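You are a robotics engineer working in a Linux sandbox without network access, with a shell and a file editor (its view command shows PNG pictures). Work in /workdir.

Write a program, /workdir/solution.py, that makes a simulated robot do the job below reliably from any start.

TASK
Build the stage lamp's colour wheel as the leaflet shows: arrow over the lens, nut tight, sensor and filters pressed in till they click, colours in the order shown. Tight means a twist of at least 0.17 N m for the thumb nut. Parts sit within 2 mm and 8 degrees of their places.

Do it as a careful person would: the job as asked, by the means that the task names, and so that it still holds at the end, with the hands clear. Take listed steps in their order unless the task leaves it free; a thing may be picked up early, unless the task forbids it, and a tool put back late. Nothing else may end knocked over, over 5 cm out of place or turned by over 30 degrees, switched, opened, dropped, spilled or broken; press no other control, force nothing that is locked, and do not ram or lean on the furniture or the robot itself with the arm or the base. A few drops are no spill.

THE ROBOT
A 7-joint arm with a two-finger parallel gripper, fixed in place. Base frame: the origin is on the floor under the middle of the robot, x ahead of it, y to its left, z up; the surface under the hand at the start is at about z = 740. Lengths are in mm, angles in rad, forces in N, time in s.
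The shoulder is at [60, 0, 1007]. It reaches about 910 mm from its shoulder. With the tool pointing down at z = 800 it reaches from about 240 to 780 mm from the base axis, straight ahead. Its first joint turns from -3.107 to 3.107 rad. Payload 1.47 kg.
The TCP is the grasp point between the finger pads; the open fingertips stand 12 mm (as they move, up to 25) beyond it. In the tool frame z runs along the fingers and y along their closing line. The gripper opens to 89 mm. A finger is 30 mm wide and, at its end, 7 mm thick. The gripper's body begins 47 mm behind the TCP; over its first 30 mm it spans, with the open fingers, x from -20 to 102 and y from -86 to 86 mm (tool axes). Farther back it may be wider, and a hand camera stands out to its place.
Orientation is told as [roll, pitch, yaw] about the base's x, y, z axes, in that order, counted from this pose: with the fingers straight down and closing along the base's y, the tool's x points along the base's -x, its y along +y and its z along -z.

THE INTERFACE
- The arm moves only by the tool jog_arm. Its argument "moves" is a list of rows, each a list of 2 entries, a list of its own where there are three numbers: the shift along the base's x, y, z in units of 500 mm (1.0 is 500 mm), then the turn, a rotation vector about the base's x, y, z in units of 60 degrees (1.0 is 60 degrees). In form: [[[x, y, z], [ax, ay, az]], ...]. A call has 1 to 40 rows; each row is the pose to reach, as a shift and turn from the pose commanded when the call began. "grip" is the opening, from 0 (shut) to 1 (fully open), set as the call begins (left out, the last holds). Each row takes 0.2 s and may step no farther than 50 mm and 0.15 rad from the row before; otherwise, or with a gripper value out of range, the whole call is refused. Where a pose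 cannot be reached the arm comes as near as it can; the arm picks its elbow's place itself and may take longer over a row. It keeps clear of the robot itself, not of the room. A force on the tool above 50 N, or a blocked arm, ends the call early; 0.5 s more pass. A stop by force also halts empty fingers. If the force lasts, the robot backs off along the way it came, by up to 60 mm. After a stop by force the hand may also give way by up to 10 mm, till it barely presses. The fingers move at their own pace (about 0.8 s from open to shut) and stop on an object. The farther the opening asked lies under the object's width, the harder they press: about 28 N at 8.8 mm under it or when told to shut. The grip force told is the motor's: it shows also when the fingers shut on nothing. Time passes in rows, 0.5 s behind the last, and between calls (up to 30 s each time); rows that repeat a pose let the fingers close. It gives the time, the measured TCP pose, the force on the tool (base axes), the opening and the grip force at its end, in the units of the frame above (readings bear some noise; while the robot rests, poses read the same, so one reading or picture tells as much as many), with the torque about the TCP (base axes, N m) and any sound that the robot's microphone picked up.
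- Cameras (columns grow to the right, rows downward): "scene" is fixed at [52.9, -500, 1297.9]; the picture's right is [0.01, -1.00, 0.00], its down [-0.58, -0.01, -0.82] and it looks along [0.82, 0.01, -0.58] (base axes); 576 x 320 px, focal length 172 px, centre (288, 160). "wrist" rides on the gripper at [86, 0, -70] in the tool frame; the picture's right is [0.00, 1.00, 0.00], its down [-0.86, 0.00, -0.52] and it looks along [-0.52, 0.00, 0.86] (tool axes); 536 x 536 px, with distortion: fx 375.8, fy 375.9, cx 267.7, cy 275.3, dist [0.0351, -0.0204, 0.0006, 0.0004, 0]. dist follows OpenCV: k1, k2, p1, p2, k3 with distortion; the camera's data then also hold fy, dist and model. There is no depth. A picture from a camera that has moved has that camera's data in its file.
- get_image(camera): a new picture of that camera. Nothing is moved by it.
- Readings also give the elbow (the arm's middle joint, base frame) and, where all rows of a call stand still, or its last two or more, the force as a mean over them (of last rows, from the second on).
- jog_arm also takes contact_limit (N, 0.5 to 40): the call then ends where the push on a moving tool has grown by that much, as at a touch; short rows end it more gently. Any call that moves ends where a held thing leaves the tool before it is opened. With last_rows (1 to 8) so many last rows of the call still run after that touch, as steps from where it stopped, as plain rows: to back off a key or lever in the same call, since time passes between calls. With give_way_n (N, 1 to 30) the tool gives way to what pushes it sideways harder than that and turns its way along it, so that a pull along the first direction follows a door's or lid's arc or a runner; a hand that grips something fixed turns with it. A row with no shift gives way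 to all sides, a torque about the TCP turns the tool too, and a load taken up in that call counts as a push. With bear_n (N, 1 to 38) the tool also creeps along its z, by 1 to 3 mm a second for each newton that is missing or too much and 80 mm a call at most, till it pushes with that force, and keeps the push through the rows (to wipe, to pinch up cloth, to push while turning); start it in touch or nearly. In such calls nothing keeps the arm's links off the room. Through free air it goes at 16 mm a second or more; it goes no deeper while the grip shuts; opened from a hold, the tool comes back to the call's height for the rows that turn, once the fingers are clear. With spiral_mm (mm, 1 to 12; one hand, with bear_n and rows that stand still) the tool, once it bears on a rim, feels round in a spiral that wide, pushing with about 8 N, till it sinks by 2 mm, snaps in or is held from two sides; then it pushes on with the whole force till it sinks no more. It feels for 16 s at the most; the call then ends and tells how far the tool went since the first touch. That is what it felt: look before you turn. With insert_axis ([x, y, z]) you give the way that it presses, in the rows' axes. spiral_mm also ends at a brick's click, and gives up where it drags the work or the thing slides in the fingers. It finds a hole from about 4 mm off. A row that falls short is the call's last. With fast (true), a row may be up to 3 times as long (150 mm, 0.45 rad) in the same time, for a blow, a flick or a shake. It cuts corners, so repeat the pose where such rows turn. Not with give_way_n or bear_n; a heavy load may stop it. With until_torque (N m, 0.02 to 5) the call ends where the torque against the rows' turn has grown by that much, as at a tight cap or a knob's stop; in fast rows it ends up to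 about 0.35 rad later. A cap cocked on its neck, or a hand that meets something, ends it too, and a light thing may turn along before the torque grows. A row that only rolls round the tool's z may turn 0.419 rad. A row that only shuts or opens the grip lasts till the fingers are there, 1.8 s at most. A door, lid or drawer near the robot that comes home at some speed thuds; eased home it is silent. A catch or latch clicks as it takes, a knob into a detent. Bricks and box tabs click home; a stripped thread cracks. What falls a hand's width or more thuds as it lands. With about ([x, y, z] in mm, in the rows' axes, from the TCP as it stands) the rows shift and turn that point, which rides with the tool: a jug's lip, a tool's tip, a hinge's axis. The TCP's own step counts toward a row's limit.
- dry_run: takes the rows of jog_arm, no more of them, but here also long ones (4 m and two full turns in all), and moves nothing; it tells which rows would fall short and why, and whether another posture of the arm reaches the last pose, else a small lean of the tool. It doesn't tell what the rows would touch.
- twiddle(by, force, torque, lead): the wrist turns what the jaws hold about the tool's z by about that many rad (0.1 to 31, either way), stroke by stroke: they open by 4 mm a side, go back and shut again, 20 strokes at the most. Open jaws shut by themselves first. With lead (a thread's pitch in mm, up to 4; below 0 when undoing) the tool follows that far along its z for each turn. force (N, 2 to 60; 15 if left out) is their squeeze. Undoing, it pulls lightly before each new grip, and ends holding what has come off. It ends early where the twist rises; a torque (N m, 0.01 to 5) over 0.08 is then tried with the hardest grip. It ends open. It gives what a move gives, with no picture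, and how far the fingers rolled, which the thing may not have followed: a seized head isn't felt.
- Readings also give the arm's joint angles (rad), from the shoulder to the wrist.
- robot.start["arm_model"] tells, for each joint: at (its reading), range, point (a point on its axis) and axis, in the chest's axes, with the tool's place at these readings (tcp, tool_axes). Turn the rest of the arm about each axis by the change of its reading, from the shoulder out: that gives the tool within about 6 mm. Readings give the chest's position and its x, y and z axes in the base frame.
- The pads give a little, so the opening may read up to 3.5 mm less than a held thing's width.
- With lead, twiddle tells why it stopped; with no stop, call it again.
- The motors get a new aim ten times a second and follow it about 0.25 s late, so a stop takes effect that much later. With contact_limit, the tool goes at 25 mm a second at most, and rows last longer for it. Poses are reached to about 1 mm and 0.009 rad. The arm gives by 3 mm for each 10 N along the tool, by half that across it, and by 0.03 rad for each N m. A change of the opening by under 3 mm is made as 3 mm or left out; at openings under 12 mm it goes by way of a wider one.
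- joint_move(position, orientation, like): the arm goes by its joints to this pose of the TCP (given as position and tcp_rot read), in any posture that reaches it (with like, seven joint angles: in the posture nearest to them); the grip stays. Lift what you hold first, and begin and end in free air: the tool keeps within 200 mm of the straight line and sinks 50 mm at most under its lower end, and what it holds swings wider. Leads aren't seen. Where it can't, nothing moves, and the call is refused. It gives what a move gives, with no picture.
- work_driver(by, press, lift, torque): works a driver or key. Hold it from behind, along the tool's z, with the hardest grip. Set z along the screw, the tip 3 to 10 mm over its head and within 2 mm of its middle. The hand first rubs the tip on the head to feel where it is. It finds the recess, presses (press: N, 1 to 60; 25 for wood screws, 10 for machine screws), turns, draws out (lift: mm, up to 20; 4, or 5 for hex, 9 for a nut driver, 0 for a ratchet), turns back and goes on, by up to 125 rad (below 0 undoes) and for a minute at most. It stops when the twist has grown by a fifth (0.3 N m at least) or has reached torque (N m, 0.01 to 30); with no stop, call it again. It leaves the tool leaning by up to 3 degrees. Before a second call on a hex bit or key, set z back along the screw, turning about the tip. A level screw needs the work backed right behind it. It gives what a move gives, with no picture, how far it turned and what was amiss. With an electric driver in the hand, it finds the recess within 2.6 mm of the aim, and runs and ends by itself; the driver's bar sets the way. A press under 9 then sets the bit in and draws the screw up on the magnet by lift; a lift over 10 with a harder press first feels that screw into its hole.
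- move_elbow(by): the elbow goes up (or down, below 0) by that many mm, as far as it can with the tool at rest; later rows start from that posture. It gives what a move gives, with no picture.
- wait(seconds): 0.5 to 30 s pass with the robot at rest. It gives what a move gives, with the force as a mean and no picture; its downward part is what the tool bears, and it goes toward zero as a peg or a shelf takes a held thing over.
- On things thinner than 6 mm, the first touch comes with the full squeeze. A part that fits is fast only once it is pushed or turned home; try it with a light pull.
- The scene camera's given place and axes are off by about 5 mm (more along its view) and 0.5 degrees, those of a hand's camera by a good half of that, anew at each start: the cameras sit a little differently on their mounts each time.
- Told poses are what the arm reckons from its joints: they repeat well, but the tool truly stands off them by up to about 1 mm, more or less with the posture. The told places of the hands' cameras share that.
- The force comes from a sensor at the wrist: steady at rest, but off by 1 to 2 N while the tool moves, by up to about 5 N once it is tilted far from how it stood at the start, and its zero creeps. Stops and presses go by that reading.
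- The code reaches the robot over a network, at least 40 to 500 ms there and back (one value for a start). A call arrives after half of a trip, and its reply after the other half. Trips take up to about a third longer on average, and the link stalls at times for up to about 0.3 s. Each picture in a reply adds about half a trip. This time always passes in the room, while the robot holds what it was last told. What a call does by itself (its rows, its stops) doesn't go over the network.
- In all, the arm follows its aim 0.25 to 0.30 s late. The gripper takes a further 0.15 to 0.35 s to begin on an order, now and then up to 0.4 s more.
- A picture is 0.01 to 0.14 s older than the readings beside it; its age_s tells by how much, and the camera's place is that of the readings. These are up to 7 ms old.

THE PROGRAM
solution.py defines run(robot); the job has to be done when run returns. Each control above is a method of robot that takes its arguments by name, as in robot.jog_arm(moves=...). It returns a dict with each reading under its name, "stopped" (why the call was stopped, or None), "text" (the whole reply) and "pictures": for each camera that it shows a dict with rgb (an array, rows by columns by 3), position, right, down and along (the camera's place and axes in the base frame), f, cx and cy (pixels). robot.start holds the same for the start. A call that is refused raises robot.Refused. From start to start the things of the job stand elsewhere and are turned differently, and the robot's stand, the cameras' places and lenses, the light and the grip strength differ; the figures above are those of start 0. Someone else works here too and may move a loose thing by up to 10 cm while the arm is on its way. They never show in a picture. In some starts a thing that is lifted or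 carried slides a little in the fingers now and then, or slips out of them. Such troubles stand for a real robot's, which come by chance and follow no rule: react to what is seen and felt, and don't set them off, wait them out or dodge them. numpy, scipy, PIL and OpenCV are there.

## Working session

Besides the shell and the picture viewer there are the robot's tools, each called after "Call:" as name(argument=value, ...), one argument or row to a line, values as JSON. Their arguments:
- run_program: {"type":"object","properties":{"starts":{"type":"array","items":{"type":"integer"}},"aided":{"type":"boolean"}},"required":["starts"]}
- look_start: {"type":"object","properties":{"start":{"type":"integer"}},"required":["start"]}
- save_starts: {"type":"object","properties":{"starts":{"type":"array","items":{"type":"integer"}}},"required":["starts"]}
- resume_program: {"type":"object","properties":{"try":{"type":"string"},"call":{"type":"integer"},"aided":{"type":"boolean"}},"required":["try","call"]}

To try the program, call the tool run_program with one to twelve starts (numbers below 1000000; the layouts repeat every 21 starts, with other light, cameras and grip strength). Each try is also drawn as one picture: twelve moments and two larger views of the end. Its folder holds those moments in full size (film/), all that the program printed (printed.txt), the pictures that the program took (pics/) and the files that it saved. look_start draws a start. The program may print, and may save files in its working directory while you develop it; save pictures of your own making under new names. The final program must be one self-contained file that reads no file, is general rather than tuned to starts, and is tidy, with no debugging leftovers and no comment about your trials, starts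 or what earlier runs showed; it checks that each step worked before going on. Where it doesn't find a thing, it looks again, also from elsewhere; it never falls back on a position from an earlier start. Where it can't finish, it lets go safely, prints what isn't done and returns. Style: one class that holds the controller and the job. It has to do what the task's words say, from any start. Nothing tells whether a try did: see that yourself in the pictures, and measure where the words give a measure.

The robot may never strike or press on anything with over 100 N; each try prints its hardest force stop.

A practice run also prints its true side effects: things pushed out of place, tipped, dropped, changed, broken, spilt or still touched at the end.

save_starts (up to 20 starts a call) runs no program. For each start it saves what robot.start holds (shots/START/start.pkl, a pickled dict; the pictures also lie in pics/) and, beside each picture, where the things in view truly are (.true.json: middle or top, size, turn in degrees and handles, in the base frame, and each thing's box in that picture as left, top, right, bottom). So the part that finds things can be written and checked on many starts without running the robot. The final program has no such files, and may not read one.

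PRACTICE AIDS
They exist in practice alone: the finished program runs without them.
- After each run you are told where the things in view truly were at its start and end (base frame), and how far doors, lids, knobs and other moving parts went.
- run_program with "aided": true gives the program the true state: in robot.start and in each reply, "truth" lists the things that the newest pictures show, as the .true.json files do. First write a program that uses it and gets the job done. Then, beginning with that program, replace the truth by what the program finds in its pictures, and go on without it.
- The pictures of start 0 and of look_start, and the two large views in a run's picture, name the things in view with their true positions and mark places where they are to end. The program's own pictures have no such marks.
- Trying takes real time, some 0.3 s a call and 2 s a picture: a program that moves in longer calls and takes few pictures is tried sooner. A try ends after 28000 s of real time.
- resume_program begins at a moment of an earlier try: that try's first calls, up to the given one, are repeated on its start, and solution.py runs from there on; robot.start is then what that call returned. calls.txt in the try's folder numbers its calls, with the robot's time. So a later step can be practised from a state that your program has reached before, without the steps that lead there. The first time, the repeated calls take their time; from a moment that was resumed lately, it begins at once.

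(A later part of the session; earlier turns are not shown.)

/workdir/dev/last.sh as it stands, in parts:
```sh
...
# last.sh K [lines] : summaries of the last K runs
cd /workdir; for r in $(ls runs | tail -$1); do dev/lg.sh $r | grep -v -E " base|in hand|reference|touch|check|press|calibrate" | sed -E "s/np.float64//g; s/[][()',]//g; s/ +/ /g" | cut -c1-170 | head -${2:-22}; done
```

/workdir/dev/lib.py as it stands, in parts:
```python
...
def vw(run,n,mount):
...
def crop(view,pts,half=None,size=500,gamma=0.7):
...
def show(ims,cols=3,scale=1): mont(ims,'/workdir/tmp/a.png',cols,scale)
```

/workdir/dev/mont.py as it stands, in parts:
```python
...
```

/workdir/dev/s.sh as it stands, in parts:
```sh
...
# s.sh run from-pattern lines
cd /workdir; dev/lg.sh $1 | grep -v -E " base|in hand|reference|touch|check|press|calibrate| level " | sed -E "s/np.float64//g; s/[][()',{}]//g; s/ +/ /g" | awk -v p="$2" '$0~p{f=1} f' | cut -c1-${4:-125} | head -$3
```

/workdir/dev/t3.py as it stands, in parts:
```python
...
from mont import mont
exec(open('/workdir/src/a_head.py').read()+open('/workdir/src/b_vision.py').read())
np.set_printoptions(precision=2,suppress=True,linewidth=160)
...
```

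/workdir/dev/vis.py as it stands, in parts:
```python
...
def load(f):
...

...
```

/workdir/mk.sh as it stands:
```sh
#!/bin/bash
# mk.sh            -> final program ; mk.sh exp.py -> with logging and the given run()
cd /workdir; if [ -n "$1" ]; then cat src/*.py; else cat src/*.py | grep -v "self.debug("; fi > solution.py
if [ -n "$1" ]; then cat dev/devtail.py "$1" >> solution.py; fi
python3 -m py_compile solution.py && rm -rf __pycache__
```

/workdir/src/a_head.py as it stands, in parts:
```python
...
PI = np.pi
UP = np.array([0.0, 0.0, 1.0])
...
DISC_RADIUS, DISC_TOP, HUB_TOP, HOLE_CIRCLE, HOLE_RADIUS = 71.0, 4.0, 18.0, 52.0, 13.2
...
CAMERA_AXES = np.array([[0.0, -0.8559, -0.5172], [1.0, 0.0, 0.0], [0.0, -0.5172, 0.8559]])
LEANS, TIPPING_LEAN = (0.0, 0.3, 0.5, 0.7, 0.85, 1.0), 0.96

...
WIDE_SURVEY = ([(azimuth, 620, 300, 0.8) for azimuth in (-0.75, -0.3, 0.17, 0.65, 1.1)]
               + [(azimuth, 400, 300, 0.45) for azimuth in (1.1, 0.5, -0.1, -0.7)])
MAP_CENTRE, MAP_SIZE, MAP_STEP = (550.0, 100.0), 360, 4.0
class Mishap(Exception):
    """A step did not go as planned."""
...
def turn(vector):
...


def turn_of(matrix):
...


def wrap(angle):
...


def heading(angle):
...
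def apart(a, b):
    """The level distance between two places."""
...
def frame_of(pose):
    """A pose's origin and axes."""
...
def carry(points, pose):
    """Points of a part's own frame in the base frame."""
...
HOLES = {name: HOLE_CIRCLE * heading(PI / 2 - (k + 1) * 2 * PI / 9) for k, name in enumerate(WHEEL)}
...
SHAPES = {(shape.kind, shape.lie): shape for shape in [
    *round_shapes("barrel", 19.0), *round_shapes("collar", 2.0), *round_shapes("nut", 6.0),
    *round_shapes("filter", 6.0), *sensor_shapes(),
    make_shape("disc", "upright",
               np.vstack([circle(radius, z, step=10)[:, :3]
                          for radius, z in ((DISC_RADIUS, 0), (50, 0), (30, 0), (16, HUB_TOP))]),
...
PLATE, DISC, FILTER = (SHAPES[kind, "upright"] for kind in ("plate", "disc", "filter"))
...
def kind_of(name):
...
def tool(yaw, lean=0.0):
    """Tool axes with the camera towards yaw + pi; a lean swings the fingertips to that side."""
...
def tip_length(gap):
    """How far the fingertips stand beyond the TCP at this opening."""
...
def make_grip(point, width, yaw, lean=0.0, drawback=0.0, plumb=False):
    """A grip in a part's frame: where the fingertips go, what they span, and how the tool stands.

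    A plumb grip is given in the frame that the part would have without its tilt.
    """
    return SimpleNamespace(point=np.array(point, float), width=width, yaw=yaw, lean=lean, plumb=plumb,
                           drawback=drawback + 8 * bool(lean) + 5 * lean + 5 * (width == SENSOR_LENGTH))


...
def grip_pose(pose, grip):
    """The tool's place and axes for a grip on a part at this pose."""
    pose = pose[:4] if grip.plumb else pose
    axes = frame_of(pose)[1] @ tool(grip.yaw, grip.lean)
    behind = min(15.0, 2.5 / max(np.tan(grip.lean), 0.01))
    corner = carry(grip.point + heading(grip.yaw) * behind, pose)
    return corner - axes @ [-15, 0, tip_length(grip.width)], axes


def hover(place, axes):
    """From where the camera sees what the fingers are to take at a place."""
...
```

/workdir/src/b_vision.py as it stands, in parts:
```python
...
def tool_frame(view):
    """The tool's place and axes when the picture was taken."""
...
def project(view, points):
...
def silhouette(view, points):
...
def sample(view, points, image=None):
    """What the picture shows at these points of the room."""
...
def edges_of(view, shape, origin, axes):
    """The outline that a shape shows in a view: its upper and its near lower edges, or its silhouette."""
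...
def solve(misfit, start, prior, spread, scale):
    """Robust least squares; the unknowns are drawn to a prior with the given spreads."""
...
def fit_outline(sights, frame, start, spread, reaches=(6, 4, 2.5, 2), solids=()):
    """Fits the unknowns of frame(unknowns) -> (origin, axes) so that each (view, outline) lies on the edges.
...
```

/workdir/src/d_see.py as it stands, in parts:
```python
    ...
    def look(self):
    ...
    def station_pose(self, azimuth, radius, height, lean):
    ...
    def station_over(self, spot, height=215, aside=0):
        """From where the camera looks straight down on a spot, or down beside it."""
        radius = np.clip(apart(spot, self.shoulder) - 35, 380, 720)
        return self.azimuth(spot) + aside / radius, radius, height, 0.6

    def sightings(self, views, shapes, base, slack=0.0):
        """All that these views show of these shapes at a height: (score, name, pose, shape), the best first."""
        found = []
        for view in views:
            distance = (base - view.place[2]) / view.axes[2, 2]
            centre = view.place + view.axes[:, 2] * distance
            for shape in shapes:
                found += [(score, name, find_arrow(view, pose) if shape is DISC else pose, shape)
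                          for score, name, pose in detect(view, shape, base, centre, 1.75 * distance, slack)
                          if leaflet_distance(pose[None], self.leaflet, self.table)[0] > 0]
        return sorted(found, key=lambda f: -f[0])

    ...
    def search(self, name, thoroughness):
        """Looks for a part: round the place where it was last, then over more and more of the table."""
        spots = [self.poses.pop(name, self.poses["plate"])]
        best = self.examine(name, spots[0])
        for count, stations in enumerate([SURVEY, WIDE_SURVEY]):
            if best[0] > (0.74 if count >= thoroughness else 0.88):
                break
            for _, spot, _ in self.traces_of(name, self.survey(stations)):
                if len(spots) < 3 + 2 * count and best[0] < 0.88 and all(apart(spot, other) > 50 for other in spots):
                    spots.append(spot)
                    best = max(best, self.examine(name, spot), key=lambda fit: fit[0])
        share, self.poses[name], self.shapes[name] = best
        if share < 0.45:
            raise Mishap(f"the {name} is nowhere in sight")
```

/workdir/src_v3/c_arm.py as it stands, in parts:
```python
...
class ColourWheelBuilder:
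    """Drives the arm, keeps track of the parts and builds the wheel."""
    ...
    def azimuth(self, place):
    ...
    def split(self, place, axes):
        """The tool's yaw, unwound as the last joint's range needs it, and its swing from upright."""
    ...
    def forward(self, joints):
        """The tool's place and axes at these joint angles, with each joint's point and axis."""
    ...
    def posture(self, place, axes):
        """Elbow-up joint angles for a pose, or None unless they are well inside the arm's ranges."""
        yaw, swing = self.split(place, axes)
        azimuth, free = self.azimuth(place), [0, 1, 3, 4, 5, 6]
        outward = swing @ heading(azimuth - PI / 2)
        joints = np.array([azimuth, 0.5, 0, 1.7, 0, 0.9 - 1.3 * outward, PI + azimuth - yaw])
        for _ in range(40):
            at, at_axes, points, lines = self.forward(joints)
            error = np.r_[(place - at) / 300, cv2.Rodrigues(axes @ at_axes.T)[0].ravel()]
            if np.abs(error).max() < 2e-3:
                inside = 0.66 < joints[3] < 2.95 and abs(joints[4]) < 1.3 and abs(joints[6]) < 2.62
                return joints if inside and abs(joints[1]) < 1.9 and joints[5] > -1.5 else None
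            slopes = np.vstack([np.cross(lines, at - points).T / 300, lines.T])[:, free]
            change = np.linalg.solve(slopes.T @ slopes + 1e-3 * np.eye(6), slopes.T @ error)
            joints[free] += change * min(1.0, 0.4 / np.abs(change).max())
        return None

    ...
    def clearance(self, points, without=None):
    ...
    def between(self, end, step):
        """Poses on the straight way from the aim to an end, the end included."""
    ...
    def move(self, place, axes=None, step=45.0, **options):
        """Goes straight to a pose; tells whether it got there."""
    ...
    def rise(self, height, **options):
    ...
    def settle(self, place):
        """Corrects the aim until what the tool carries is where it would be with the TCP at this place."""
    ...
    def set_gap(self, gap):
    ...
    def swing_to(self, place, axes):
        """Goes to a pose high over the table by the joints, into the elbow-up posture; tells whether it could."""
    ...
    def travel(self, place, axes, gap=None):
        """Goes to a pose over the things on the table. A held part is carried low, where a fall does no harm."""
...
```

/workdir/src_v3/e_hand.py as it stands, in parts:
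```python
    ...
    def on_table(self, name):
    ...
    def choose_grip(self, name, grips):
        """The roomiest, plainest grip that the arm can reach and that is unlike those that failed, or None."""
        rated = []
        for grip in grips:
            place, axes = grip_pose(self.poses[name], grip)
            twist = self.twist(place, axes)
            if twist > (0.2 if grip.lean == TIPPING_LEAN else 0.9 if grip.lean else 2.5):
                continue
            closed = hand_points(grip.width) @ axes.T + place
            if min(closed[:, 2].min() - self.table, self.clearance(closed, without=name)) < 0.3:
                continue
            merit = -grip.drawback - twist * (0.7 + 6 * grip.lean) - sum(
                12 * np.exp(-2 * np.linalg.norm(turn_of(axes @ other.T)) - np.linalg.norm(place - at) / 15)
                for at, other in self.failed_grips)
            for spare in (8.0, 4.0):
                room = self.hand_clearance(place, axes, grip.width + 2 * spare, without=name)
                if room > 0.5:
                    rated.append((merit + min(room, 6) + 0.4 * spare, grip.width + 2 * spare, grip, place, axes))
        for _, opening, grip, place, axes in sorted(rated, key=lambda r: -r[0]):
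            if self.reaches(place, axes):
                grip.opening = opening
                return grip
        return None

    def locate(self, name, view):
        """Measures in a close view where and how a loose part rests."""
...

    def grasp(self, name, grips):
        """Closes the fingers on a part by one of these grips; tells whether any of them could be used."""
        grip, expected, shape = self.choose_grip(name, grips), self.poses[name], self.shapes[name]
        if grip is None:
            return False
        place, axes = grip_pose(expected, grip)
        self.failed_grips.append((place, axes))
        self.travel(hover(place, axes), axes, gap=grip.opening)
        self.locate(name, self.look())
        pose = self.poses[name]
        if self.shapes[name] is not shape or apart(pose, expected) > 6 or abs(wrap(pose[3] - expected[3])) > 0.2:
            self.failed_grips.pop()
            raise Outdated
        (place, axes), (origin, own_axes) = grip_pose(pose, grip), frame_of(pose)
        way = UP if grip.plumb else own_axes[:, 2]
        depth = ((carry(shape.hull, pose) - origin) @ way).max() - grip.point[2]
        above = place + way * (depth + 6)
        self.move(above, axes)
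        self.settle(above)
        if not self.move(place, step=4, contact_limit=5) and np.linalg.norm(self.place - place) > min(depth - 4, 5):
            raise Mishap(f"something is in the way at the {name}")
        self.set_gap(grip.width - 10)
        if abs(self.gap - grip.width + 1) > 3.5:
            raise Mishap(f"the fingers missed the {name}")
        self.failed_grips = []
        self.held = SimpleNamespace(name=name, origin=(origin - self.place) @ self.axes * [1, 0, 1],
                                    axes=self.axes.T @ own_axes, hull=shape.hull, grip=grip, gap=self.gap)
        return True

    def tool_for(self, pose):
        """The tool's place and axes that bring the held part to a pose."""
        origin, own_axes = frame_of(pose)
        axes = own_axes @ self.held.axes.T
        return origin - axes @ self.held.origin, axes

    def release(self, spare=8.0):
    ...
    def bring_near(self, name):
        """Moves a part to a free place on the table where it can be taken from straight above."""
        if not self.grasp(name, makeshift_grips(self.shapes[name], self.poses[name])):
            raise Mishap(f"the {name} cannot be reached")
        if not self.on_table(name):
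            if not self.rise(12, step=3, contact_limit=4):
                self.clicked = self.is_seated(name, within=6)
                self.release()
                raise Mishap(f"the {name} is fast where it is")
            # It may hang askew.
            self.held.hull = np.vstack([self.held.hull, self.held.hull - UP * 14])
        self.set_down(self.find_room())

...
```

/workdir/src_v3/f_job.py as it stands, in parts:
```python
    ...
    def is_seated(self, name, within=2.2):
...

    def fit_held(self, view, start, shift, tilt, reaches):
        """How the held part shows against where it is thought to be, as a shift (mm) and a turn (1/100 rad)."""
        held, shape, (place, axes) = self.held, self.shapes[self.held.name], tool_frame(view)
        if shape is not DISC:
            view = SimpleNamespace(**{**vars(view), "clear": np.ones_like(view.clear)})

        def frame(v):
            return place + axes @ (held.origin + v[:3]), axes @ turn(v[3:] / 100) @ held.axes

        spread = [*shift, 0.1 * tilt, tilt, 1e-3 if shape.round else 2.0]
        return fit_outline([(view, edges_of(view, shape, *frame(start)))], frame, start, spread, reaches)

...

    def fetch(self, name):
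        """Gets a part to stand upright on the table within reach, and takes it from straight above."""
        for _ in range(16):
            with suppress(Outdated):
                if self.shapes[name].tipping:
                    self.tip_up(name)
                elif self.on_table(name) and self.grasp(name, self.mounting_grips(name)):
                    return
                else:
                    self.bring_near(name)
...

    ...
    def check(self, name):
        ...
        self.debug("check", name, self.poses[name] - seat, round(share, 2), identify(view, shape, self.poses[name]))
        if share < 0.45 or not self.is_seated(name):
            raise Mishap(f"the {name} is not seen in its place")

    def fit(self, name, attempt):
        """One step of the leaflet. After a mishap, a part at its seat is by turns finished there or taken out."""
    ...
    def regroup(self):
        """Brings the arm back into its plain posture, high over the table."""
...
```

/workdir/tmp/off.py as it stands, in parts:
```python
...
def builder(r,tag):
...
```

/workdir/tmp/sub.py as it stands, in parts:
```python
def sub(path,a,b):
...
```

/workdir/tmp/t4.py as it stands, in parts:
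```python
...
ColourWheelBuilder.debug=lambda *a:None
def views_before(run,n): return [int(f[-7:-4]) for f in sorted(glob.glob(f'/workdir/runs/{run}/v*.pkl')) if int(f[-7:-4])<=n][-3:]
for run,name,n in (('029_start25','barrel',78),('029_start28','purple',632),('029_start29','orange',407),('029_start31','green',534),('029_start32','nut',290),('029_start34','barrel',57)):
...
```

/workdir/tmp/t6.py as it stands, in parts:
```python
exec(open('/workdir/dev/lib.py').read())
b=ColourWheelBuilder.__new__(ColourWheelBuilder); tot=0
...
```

```bash
cd /workdir && cat > dev/x5.py <<'E'
def run(robot):
    b=ColourWheelBuilder(robot); b.debug=lambda *a:None
    b.swing_to(*b.station_pose(0.0,400,300,0.0))
    def dry(pl,ax):
        o,oa=b.aim
        r=robot.dry_run(moves=[[((pl-o)/500).tolist(),(turn_of(ax@oa.T)*3/PI).tolist()]])
        t=r['text']; return 'ok' if 'short' not in t or 'no row' in t.lower() else t[:150]
    print(robot.dry_run(moves=[[[0,0,0],[0,0,0]]])['text'][:200])
    for r in (130,160,190,220,250):
        for z in (765,830):
            for lean in (0,-0.3):
                print(r,z,lean,dry(np.array([60.+r,0,z]),tool(PI,lean)))
    for r in (260,230,200,180,160):
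        ok=b.move(np.array([60.+r,0,810]),tool(PI)); print(r,ok,b.place,b.reply['joint angles'],b.stopped[:80])
E
./mk.sh dev/x5.py; cat > tmp/t8.py <<'E'
exec(open('/workdir/tmp/off.py').read().split("if __name__")[0])
import inspect
b=builder('034_start34','prep')
src=open('/workdir/src/c_arm.py').read()
for r in (160,190,220,250,280):
  for z in (765,785,855):
    place,axes=np.array([60.+r,0,z]),tool(PI); free=[0,1,3,4,5,6]; joints=np.array([0,.5,0,1.7,0,.9,0])
    for _ in range(60):
        at,at_axes,points,lines=b.forward(joints); error=np.r_[(place-at)/300,cv2.Rodrigues(axes@at_axes.T)[0].ravel()]
        slopes=np.vstack([np.cross(lines,at-points).T/300,lines.T])[:,free]; ch=np.linalg.solve(slopes.T@slopes+1e-3*np.eye(6),slopes.T@error); joints[free]+=ch*min(1,.4/np.abs(ch).max())
    print(r,z,joints.round(2),np.abs(error).max().round(4))
E
python3 tmp/t8.py
```

```text
160 765 [-0.   -0.82  0.    3.34  0.    0.62 -0.  ] 0.0
160 785 [-0.   -1.01  0.    3.33  0.    0.83 -0.  ] 0.0
160 855 [-0.   -1.27  0.    3.18  0.    1.23 -0.  ] 0.0
190 765 [-0.   -0.54  0.    3.23  0.    0.46 -0.  ] 0.0
190 785 [-0.   -0.7   0.    3.22  0.    0.62 -0.  ] 0.0
190 855 [-0.   -1.02  0.    3.11  0.    1.05 -0.  ] 0.0
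220 765 [-0.   -0.37  0.    3.12  0.    0.39 -0.  ] 0.0
220 785 [-0.   -0.5   0.    3.12  0.    0.53 -0.  ] 0.0
220 855 [-0.   -0.81  0.    3.03  0.    0.92 -0.  ] 0.0
250 765 [-0.   -0.25  0.    3.02  0.    0.37 -0.  ] 0.0
250 785 [-0.   -0.36  0.    3.02  0.    0.48 -0.  ] 0.0
250 855 [-0.   -0.64  0.    2.94  0.    0.84 -0.  ] 0.0
280 765 [-0.   -0.14  0.    2.92  0.    0.36 -0.  ] 0.0
280 785 [-0.   -0.24  0.    2.92  0.    0.46 -0.  ] 0.0
280 855 [-0.   -0.49  0.    2.85  0.    0.78 -0.  ] 0.0/workdir/tmp/t8.py:10: RuntimeWarning: divide by zero encountered in scalar divide
  slopes=np.vstack([np.cross(lines,at-points).T/300,lines.T])[:,free]; ch=np.linalg.solve(slopes.T@slopes+1e-3*np.eye(6),slopes.T@error); joints[free]+=ch*min(1,.4/np.abs(ch).max())
```

Call:
run_program(
  starts=[34],
  aided=true,
)

```text
start 34: the program ran to its end; ended at 12 s after 27 calls; force stops 0; side effects: none; picture: runs/035_start34/film.png
truly, at the start (base frame, mm): motor plate middle [480.0, 192.0, 786.0], turned -1.0 degrees; wheel disc middle [743.0, 506.0, 749.0], turned -98.0 degrees; clamp collar middle [688.0, 7.0, 744.0], turned 88.0 degrees; wheel sensor middle [628.0, -17.0, 747.0], turned 151.0 degrees; red filter middle [625.0, -73.0, 747.0], turned 173.0 degrees; orange filter middle [463.0, 509.0, 747.0], turned 24.0 degrees; yellow filter middle [701.0, -242.0, 747.0], turned -66.0 degrees; green filter middle [629.0, 345.0, 747.0], turned -86.0 degrees; teal filter middle [577.0, 478.0, 747.0], turned -84.0 degrees; blue filter middle [668.0, 80.0, 747.0], turned 16.0 degrees; purple filter middle [623.0, -195.0, 747.0], turned 127.0 degrees; pink filter middle [458.0, 44.0, 747.0], turned -79.0 degrees
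truly, at the end (base frame, mm): motor plate middle [480.0, 192.0, 786.0], turned -1.0 degrees; wheel disc middle [743.0, 506.0, 749.0], turned -98.0 degrees; clamp collar middle [688.0, 7.0, 744.0], turned 88.0 degrees; wheel sensor middle [628.0, -17.0, 747.0], turned 151.0 degrees; red filter middle [625.0, -73.0, 747.0], turned 173.0 degrees; orange filter middle [463.0, 509.0, 747.0], turned 24.0 degrees; yellow filter middle [701.0, -242.0, 747.0], turned -66.0 degrees; green filter middle [629.0, 345.0, 747.0], turned -86.0 degrees; teal filter middle [577.0, 478.0, 747.0], turned -84.0 degrees; blue filter middle [668.0, 80.0, 747.0], turned 16.0 degrees; purple filter middle [623.0, -195.0, 747.0], turned 127.0 degrees; pink filter middle [458.0, 44.0, 747.0], turned -79.0 degrees
every row is in reach
130 765 0 would fall short: row 1 (row 1: joint 2, 4 at its end (1 is at the shoulder); short by 48.0 mm and 0.0 rad; another posture of the arm reaches the las
130 765 -0.3 ok
130 830 0 would fall short: row 1 (row 1: joint 2, 4 at its end (1 is at the shoulder); short by 13.0 mm and 0.0 rad; another posture of the arm reaches the las
130 830 -0.3 ok
160 765 0 would fall short: row 1 (row 1: the arm would meet the robot's body; short by 34.0 mm and 0.0 rad; another posture of the arm reaches the last pose)
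160 765 -0.3 ok
160 830 0 ok
160 830 -0.3 ok
190 765 0 ok
190 765 -0.3 ok
190 830 0 ok
190 830 -0.3 ok
220 765 0 ok
220 765 -0.3 ok
220 830 0 ok
220 830 -0.3 ok
250 765 0 ok
250 765 -0.3 ok
250 830 0 ok
250 830 -0.3 ok
260 True [319.4   0.  809.7] [0.005, -0.428, -0.003, 2.969, -0.012, 0.6, 0.01] 
230 True [290.    0.4 809.9] [0.007, -0.581, -0.002, 3.067, -0.012, 0.653, 0.012] 
200 True [260.   -0.1 809.9] [0.007, -0.775, -0.003, 3.163, -0.012, 0.752, 0.01] 
180 True [240.2   0.4 809.7] [0.557, -1.162, -0.901, 3.163, -0.911, 1.148, 0.576] 
160 True [220.3   0.7 810.5] [0.812, -1.981, -1.302, 3.164, -1.293, 1.97, 0.836]
```

```bash
cd /workdir && cat > tmp/t9.py <<'E'
exec(open('/workdir/dev/lib.py').read())
ims=[]
for run in ('034_start45','034_start43','034_start44','034_start50'):
    c=[]
    for f in sorted(glob.glob(f'/workdir/runs/{run}/v*.pkl')):
        n=int(f[-7:-4]); d=pickle.load(open(f,'rb')); T=[x for x in d['truth'] or [] if 'sensor' in x['name']]
        if not T or T[0]['centre'][2]<760: continue
        if not c: print(T[0])
        v=vw(run,n,np.zeros(6)); ctr=np.array(T[0]['centre']); px=project(v,ctr)
        if not (40<px[0]<490 and 40<px[1]<490) or not sample(v,ctr[None],v.clear)[0]: continue
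        rel=v.place-ctr; yaw=np.radians(T[0].get('turn',0)); loc=turn(UP*-yaw)@rel; dist=np.linalg.norm(rel)
        c.append((loc/dist**2,v,ctr,n))
    for ax in ([1,0,0],[-1,0,0],[0,1,0],[0,-1,0]):
        _,v,ctr,n=max(c,key=lambda e:e[0]@ax); im=crop(v,np.array([ctr+UP*30,ctr-UP*30]),size=300); cv2.putText(im,f'{run[4:]} {ax}',(3,14),0,0.45,(0,255,255)); ims.append(im)
show(ims,4)
E
python3 tmp/t9.py; grep -h "examined" runs/02[4-9]*/log.txt runs/03[0-3]*/log.txt | sed -E "s/np.float64//g; s/[][()',]//g; s/array//g" | awk '{print $4,$5}' | sort | awk '{a[$1]=a[$1]" "$2} END{for(k in a)print k,a[k]}' | cut -c1-330
```

```text
{'name': 'wheel sensor', 'centre': [530.0, -161.0, 767.0], 'size': [14.0, 20.0, 54.0], 'yaw': -19.0, 'tilt': 0, 'foot_top_z': [740.0, 794.0]}
{'name': 'wheel sensor', 'centre': [530.0, -160.0, 767.0], 'size': [14.0, 20.0, 54.0], 'yaw': -19.0, 'tilt': 0, 'foot_top_z': [740.0, 794.0]}
{'name': 'wheel sensor', 'centre': [550.0, -81.0, 767.0], 'size': [14.0, 20.0, 54.0], 'yaw': -9.0, 'tilt': 0, 'foot_top_z': [740.0, 794.0]}
{'name': 'wheel sensor', 'centre': [530.0, 100.0, 767.0], 'size': [14.0, 20.0, 54.0], 'yaw': 12.0, 'tilt': 0, 'foot_top_z': [740.0, 794.0]}
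orange  0.46 0.56 0.56 0.58 0.7 0.72 0.75 0.77 0.82 0.97
barrel  0.3 0.47 0.48 0.48 0.48 0.58 0.63 0.64 0.64 0.64 0.65 0.66 0.66 0.67 0.68 0.68 0.69 0.69 0.69 0.7 0.71 0.72 0.72 0.82 0.89 0.95 0.97 1.0
purple  0.59 0.61 0.64 0.7 0.8 0.83 0.9
nut  0.52 0.62 0.62 0.68 0.68 0.68 0.69 0.7 0.71 0.71 0.72 0.76 0.83 0.83 0.84 0.87 0.87 0.92
red  0.84 0.9
sensor  0.88 0.91 0.94 0.95 0.99 0.99 0.99 1.0
disc  0.22 0.23 0.25 0.25 0.25 0.29 0.34 0.34 0.37 0.62 0.65 0.7 0.81
teal   0.88 0.91 0.91 0.95
green  0.69 0.73 0.74 0.75 0.76 0.76
collar  0.46 0.48 0.5 0.54 0.59 0.62 0.67 0.7 0.82 0.83 0.86
```

View /workdir/tmp/a.png

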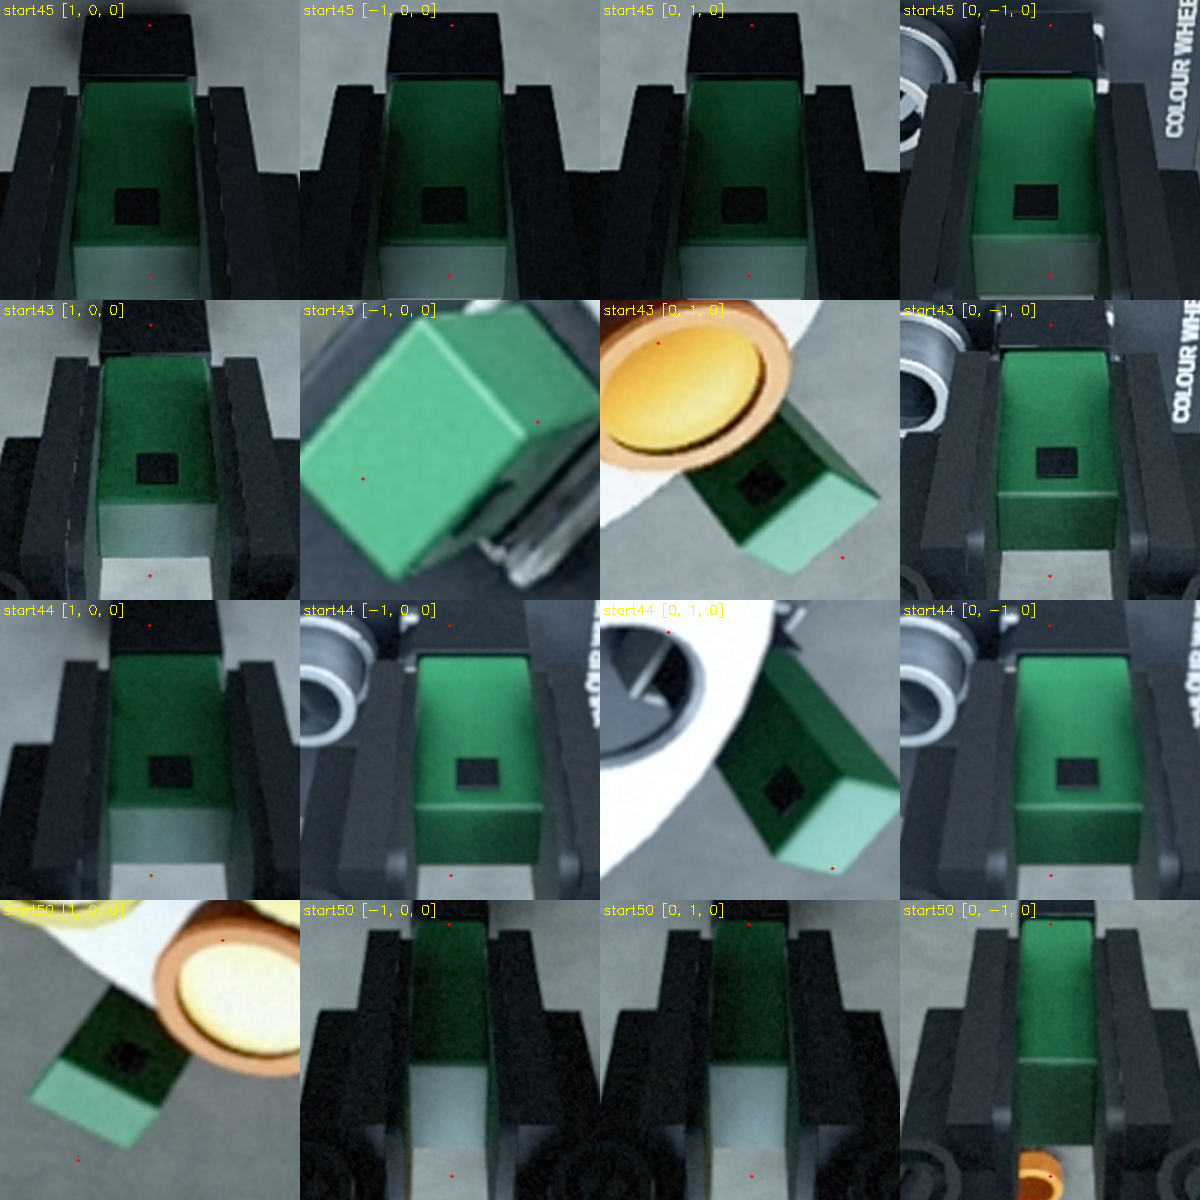

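```bash
cd /workdir && python3 - <<'E'
exec(open('/workdir/tmp/sub.py').read())
# leaning inwards, nearer stations
sub('a_head.py','LEANS, TIPPING_LEAN = (0.0, 0.3, 0.5, 0.7, 0.85, 1.0), 0.96','LEANS, TIPPING_LEAN = (0.0, -0.3, 0.3, 0.5, 0.7, 0.85, 1.0), 0.96')
sub('a_head.py','(azimuth, 400, 300, 0.45) for azimuth','(azimuth, 380, 300, 0.25) for azimuth')
sub('a_head.py','+ 5 * lean + 5','+ 5 * abs(lean) + 5')
sub('a_head.py','''    behind = min(15.0, 2.5 / max(np.tan(grip.lean), 0.01))
    corner = carry(grip.point + heading(grip.yaw) * behind, pose)
    return corner - axes @ [-15, 0, tip_length(grip.width)], axes
''','''    side, behind = -1 if grip.lean < 0 else 1, min(15.0, 2.5 / max(np.tan(abs(grip.lean)), 0.01))
    corner = carry(grip.point + heading(grip.yaw) * side * behind, pose)
    return corner - axes @ [-15 * side, 0, tip_length(grip.width)], axes
''')
sub('c_arm.py','0.66 < joints[3] < 2.95','0.66 < joints[3] < 3.08')
between('d_see.py','        """From where the camera looks straight down on a spot','\n    def sightings','''        """From where the camera looks down on a spot, or beside it. Near the robot it has to look inwards."""
        reach = apart(spot, self.shoulder)
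        radius = np.interp(reach, (260, 415, 755), (300, 380, 720))
        return self.azimuth(spot) + aside / radius, radius, height, np.interp(reach, (260, 415), (0.05, 0.6))
''')
sub('d_see.py','        if share < 0.45:\n            raise Mishap(f"the {name} is nowhere','        if share < (0.63 if thoroughness < 2 else 0.45):\n            raise Mishap(f"the {name} is nowhere')
sub('e_hand.py','twist * (0.7 + 6 * grip.lean)','twist * (0.7 + 6 * abs(grip.lean))')
sub('e_hand.py','for spare in (8.0, 4.0):','for spare in (8.0, 4.0) if grip.width else (0.0,):')
between('e_hand.py','    def grasp(self','    def tool_for','''    def approach(self, name, grips):
        """Brings the fingertips to a part for one of these grips; gives that grip, or None if none can be used."""
        grip, expected, shape = self.choose_grip(name, grips), self.poses[name], self.shapes[name]
        if grip is None:
            return None
        if abs(self.reply["joint angles"][2]) > 1.1:
            self.regroup()
        place, axes = grip_pose(expected, grip)
        self.failed_grips.append((place, axes))
        self.travel(hover(place, axes), axes, gap=grip.opening)
        self.locate(name, self.look())
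        pose = self.poses[name]
        if self.shapes[name] is not shape or apart(pose, expected) > 6 or abs(wrap(pose[3] - expected[3])) > 0.2:
            self.failed_grips.pop()
            raise Outdated
        (place, axes), (origin, own_axes) = grip_pose(pose, grip), frame_of(pose)
        way = UP if grip.plumb else own_axes[:, 2]
        depth = ((carry(shape.hull, pose) - origin) @ way).max() - grip.point[2]
        above = place + way * (depth + 6)
        self.move(above, axes)
        self.settle(above)
        if not self.move(place, step=4, contact_limit=5) and np.linalg.norm(self.place - place) > min(depth - 4, 5):
            raise Mishap(f"something is in the way at the {name}")
        return grip

    def grasp(self, name, grips):
        """Closes the fingers on a part by one of these grips; tells whether any of them could be used."""
        grip = self.approach(name, grips)
        if grip is None:
            return False
        self.set_gap(grip.width - 10)
        if abs(self.gap - grip.width + 1) > 3.5:
            raise Mishap(f"the fingers missed the {name}")
        origin, own_axes = frame_of(self.poses[name])
        self.failed_grips = []
        self.held = SimpleNamespace(name=name, origin=(origin - self.place) @ self.axes * [1, 0, 1],
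                                    axes=self.axes.T @ own_axes, hull=self.shapes[name].hull, grip=grip, gap=self.gap)
        return True

    def drag_disc(self):
        """Hooks the shut fingers into one of the disc's holes and draws it nearer; tells whether it could."""
        inward = self.azimuth(self.poses["disc"]) + PI
        hooks = [make_grip(hole + UP, 0.0, inward - self.poses["disc"][3], lean, hole @ frame_of(self.poses["disc"])[1].T
                           @ heading(inward) / -5) for hole in HOLES.values() for lean in LEANS[-3:]]
        if self.approach("disc", hooks) is None:
            return False
        pose = self.poses["disc"]
        length = np.clip(apart(pose, self.shoulder) - 820, 40, 120)
        ways = [heading(inward + angle) * length / np.cos(angle) for angle in (0, -0.4, 0.4, -0.8, 0.8)]
        way = max(ways, key=lambda w: min(self.clearance(carry(DISC.hull, pose) + w, without="disc"), 10))
        start = self.place
        self.move(self.aim[0] + way, step=5, contact_limit=10)
        pose[:2] += (self.place - start)[:2]
        self.failed_grips = []
        self.rise(40)
        return True

''')
sub('e_hand.py','''        hooks = [make_grip(hole + UP, 0.0, inward - self.poses["disc"][3], lean, hole @ frame_of(self.poses["disc"])[1].T
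                           @ heading(inward) / -5) for hole in HOLES.values() for lean in LEANS[-3:]]
''','''        yaw = inward - self.poses["disc"][3]
        hooks = [make_grip(hole + UP, 0.0, yaw, lean)
                 for hole in HOLES.values() if hole @ heading(yaw) > 0.7 * HOLE_CIRCLE for lean in LEANS[-3:]]
''')
sub('e_hand.py','''            raise Mishap(f"the {name} cannot be reached")
''','''            if name == "disc" and self.on_table(name) and self.drag_disc():
                return
            raise Mishap(f"the {name} cannot be reached")
''')
# slides
between('f_job.py','    def fit_held','    def fetch','''    def fit_held(self, view, start, spread, reaches):
        """How the held part shows against where it is thought to be, as a shift (mm) and a turn (1/100 rad)."""
        held, shape, (place, axes) = self.held, self.shapes[self.held.name], tool_frame(view)
        if shape is not DISC:
            view = SimpleNamespace(**{**vars(view), "clear": np.ones_like(view.clear)})

        def frame(v):
            return place + axes @ (held.origin + v[:3]), axes @ turn(v[3:] / 100) @ held.axes

        spread = [*spread, 1e-3 if shape.round else 2.0]
        return fit_outline([(view, edges_of(view, shape, *frame(start)))], frame, start, spread, reaches)

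    def memorise_held(self):
        """Notes how the part looks in the fingers before it is lifted."""
        held = self.held
        held.looks, held.share = self.fit_held(self.look(), np.zeros(6), (1.5, 1, 0.7, 0.03, 0.3), (8, 5, 3, 2))
        self.debug("reference", held.looks, round(held.share, 2))
        if held.share < 0.5 or np.abs(held.looks[:3]).max() > 3.5:
            self.release()
            raise Mishap(f"the {held.name} is gripped off its middle")

    def measure_slide(self, view):
        """Measures how far the part has slid along the fingers, and blanks it out of the view."""
        held, (place, axes), spread = self.held, tool_frame(view), (0.05, 0.5, 3, 1e-3, 1e-3)
        _, share = self.fit_held(view, held.looks, (0.05, 0.5, 0.05, 1e-3, 1e-3), (4, 2.5, 2))
        fits = [self.fit_held(view, held.looks + [0, 0, z, 0, 0, 0], spread, (6, 4, 2.5, 2)) for z in range(-6, 12, 3)]
        looks, best = max(fits, key=lambda fit: fit[1])
        slide = (looks - held.looks) * (best > share + 0.1)
        self.debug("in hand" if abs(slide[2]) < 1 else "SLID", looks - held.looks, round(share, 2), round(best, 2), slide.any())
        held.origin, held.axes = held.origin + slide[:3], turn(slide[3:] / 100) @ held.axes
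        if best < min(0.5, 0.6 * held.share) or slide[2] < -1.5:
            raise Mishap(f"the {held.name} sits askew in the fingers")
        view.clear &= 1 - silhouette(view, (held.hull @ held.axes.T + held.origin) @ axes.T + place)

''')
sub('f_job.py','''        if share < 0.45 or not self.is_seated(name):
''','''        # The disc hides the plate, which may have given a little under it.
        if share < 0.45 or not self.is_seated(name, within=5 if name == "disc" else 2.2):
''')
E
cat > tmp/t6.py <<'E'
exec(open('/workdir/dev/lib.py').read())
b=ColourWheelBuilder.__new__(ColourWheelBuilder); tot=0; out=[]
ColourWheelBuilder.debug=lambda self,*a: out.append(a)
ths=[]
for f in sorted(glob.glob('/workdir/runs/0[123]*/log.txt')):
    run=f.split('/')[3]
    if int(run[:3]) not in (19,22,23,34): continue
    L=open(f).read().split('\n'); name=None; ref=None
    for i,l in enumerate(L):
        m=re.search(r'locate (\w+)',l)
        if m: name=m[1]
        if ' reference ' in l: ref=int(l.split()[0][1:]); rl=l
        if ' in hand ' in l and ref:
            n=int(l.split()[0][1:])
            try: vs=[vw(run,k,np.zeros(6)) for k in (ref,n)]
            except Exception: continue
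            T=[[x for x in v.truth or [] if name in x['name']] for v in vs]
            if not all(T) or T[0][0]['tilt']>20: continue
            sh=SHAPES[kind_of(name),'upright']; loc=[(np.array(t[0]['centre'])-tool_frame(v)[0])@tool_frame(v)[1] for t,v in zip(T,vs)]
            p,a=tool_frame(vs[0]); own=a.T@turn(UP*np.radians(T[0][0]['yaw']))
            b.held=SimpleNamespace(name=name,origin=loc[0]*[0,0,1]+[0,0,sh.top/2],axes=own,hull=sh.hull); b.shapes={name:sh}; b.release=lambda:None
            out.clear(); tot+=1; t=loc[1]-loc[0]
            try: b.memorise_held()
            except Mishap as e: print(run,name,'REF',out); continue
            try: b.measure_slide(vs[1]); e=''
            except Mishap as x: e='MISHAP'
            r=out[-1]
            if e or r[0]=='SLID' or abs(t[2])>1.6 or r[3]<0.6: print(run,name,out[0][2],*r,e,'true',t)
print(tot)
E
time python3 tmp/t6.py
```

```text
Traceback (most recent call last):
  File "/workdir/tmp/t6.py", line 23, in <module>
    try: b.memorise_held()
         ~~~~~~~~~~~~~~~^^
  File "<string>", line 1313, in memorise_held
  File "<string>", line 867, in look
AttributeError: 'ColourWheelBuilder' object has no attribute 'robot'

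real	0m0.593s
user	0m0.510s
sys	0m0.080s
```

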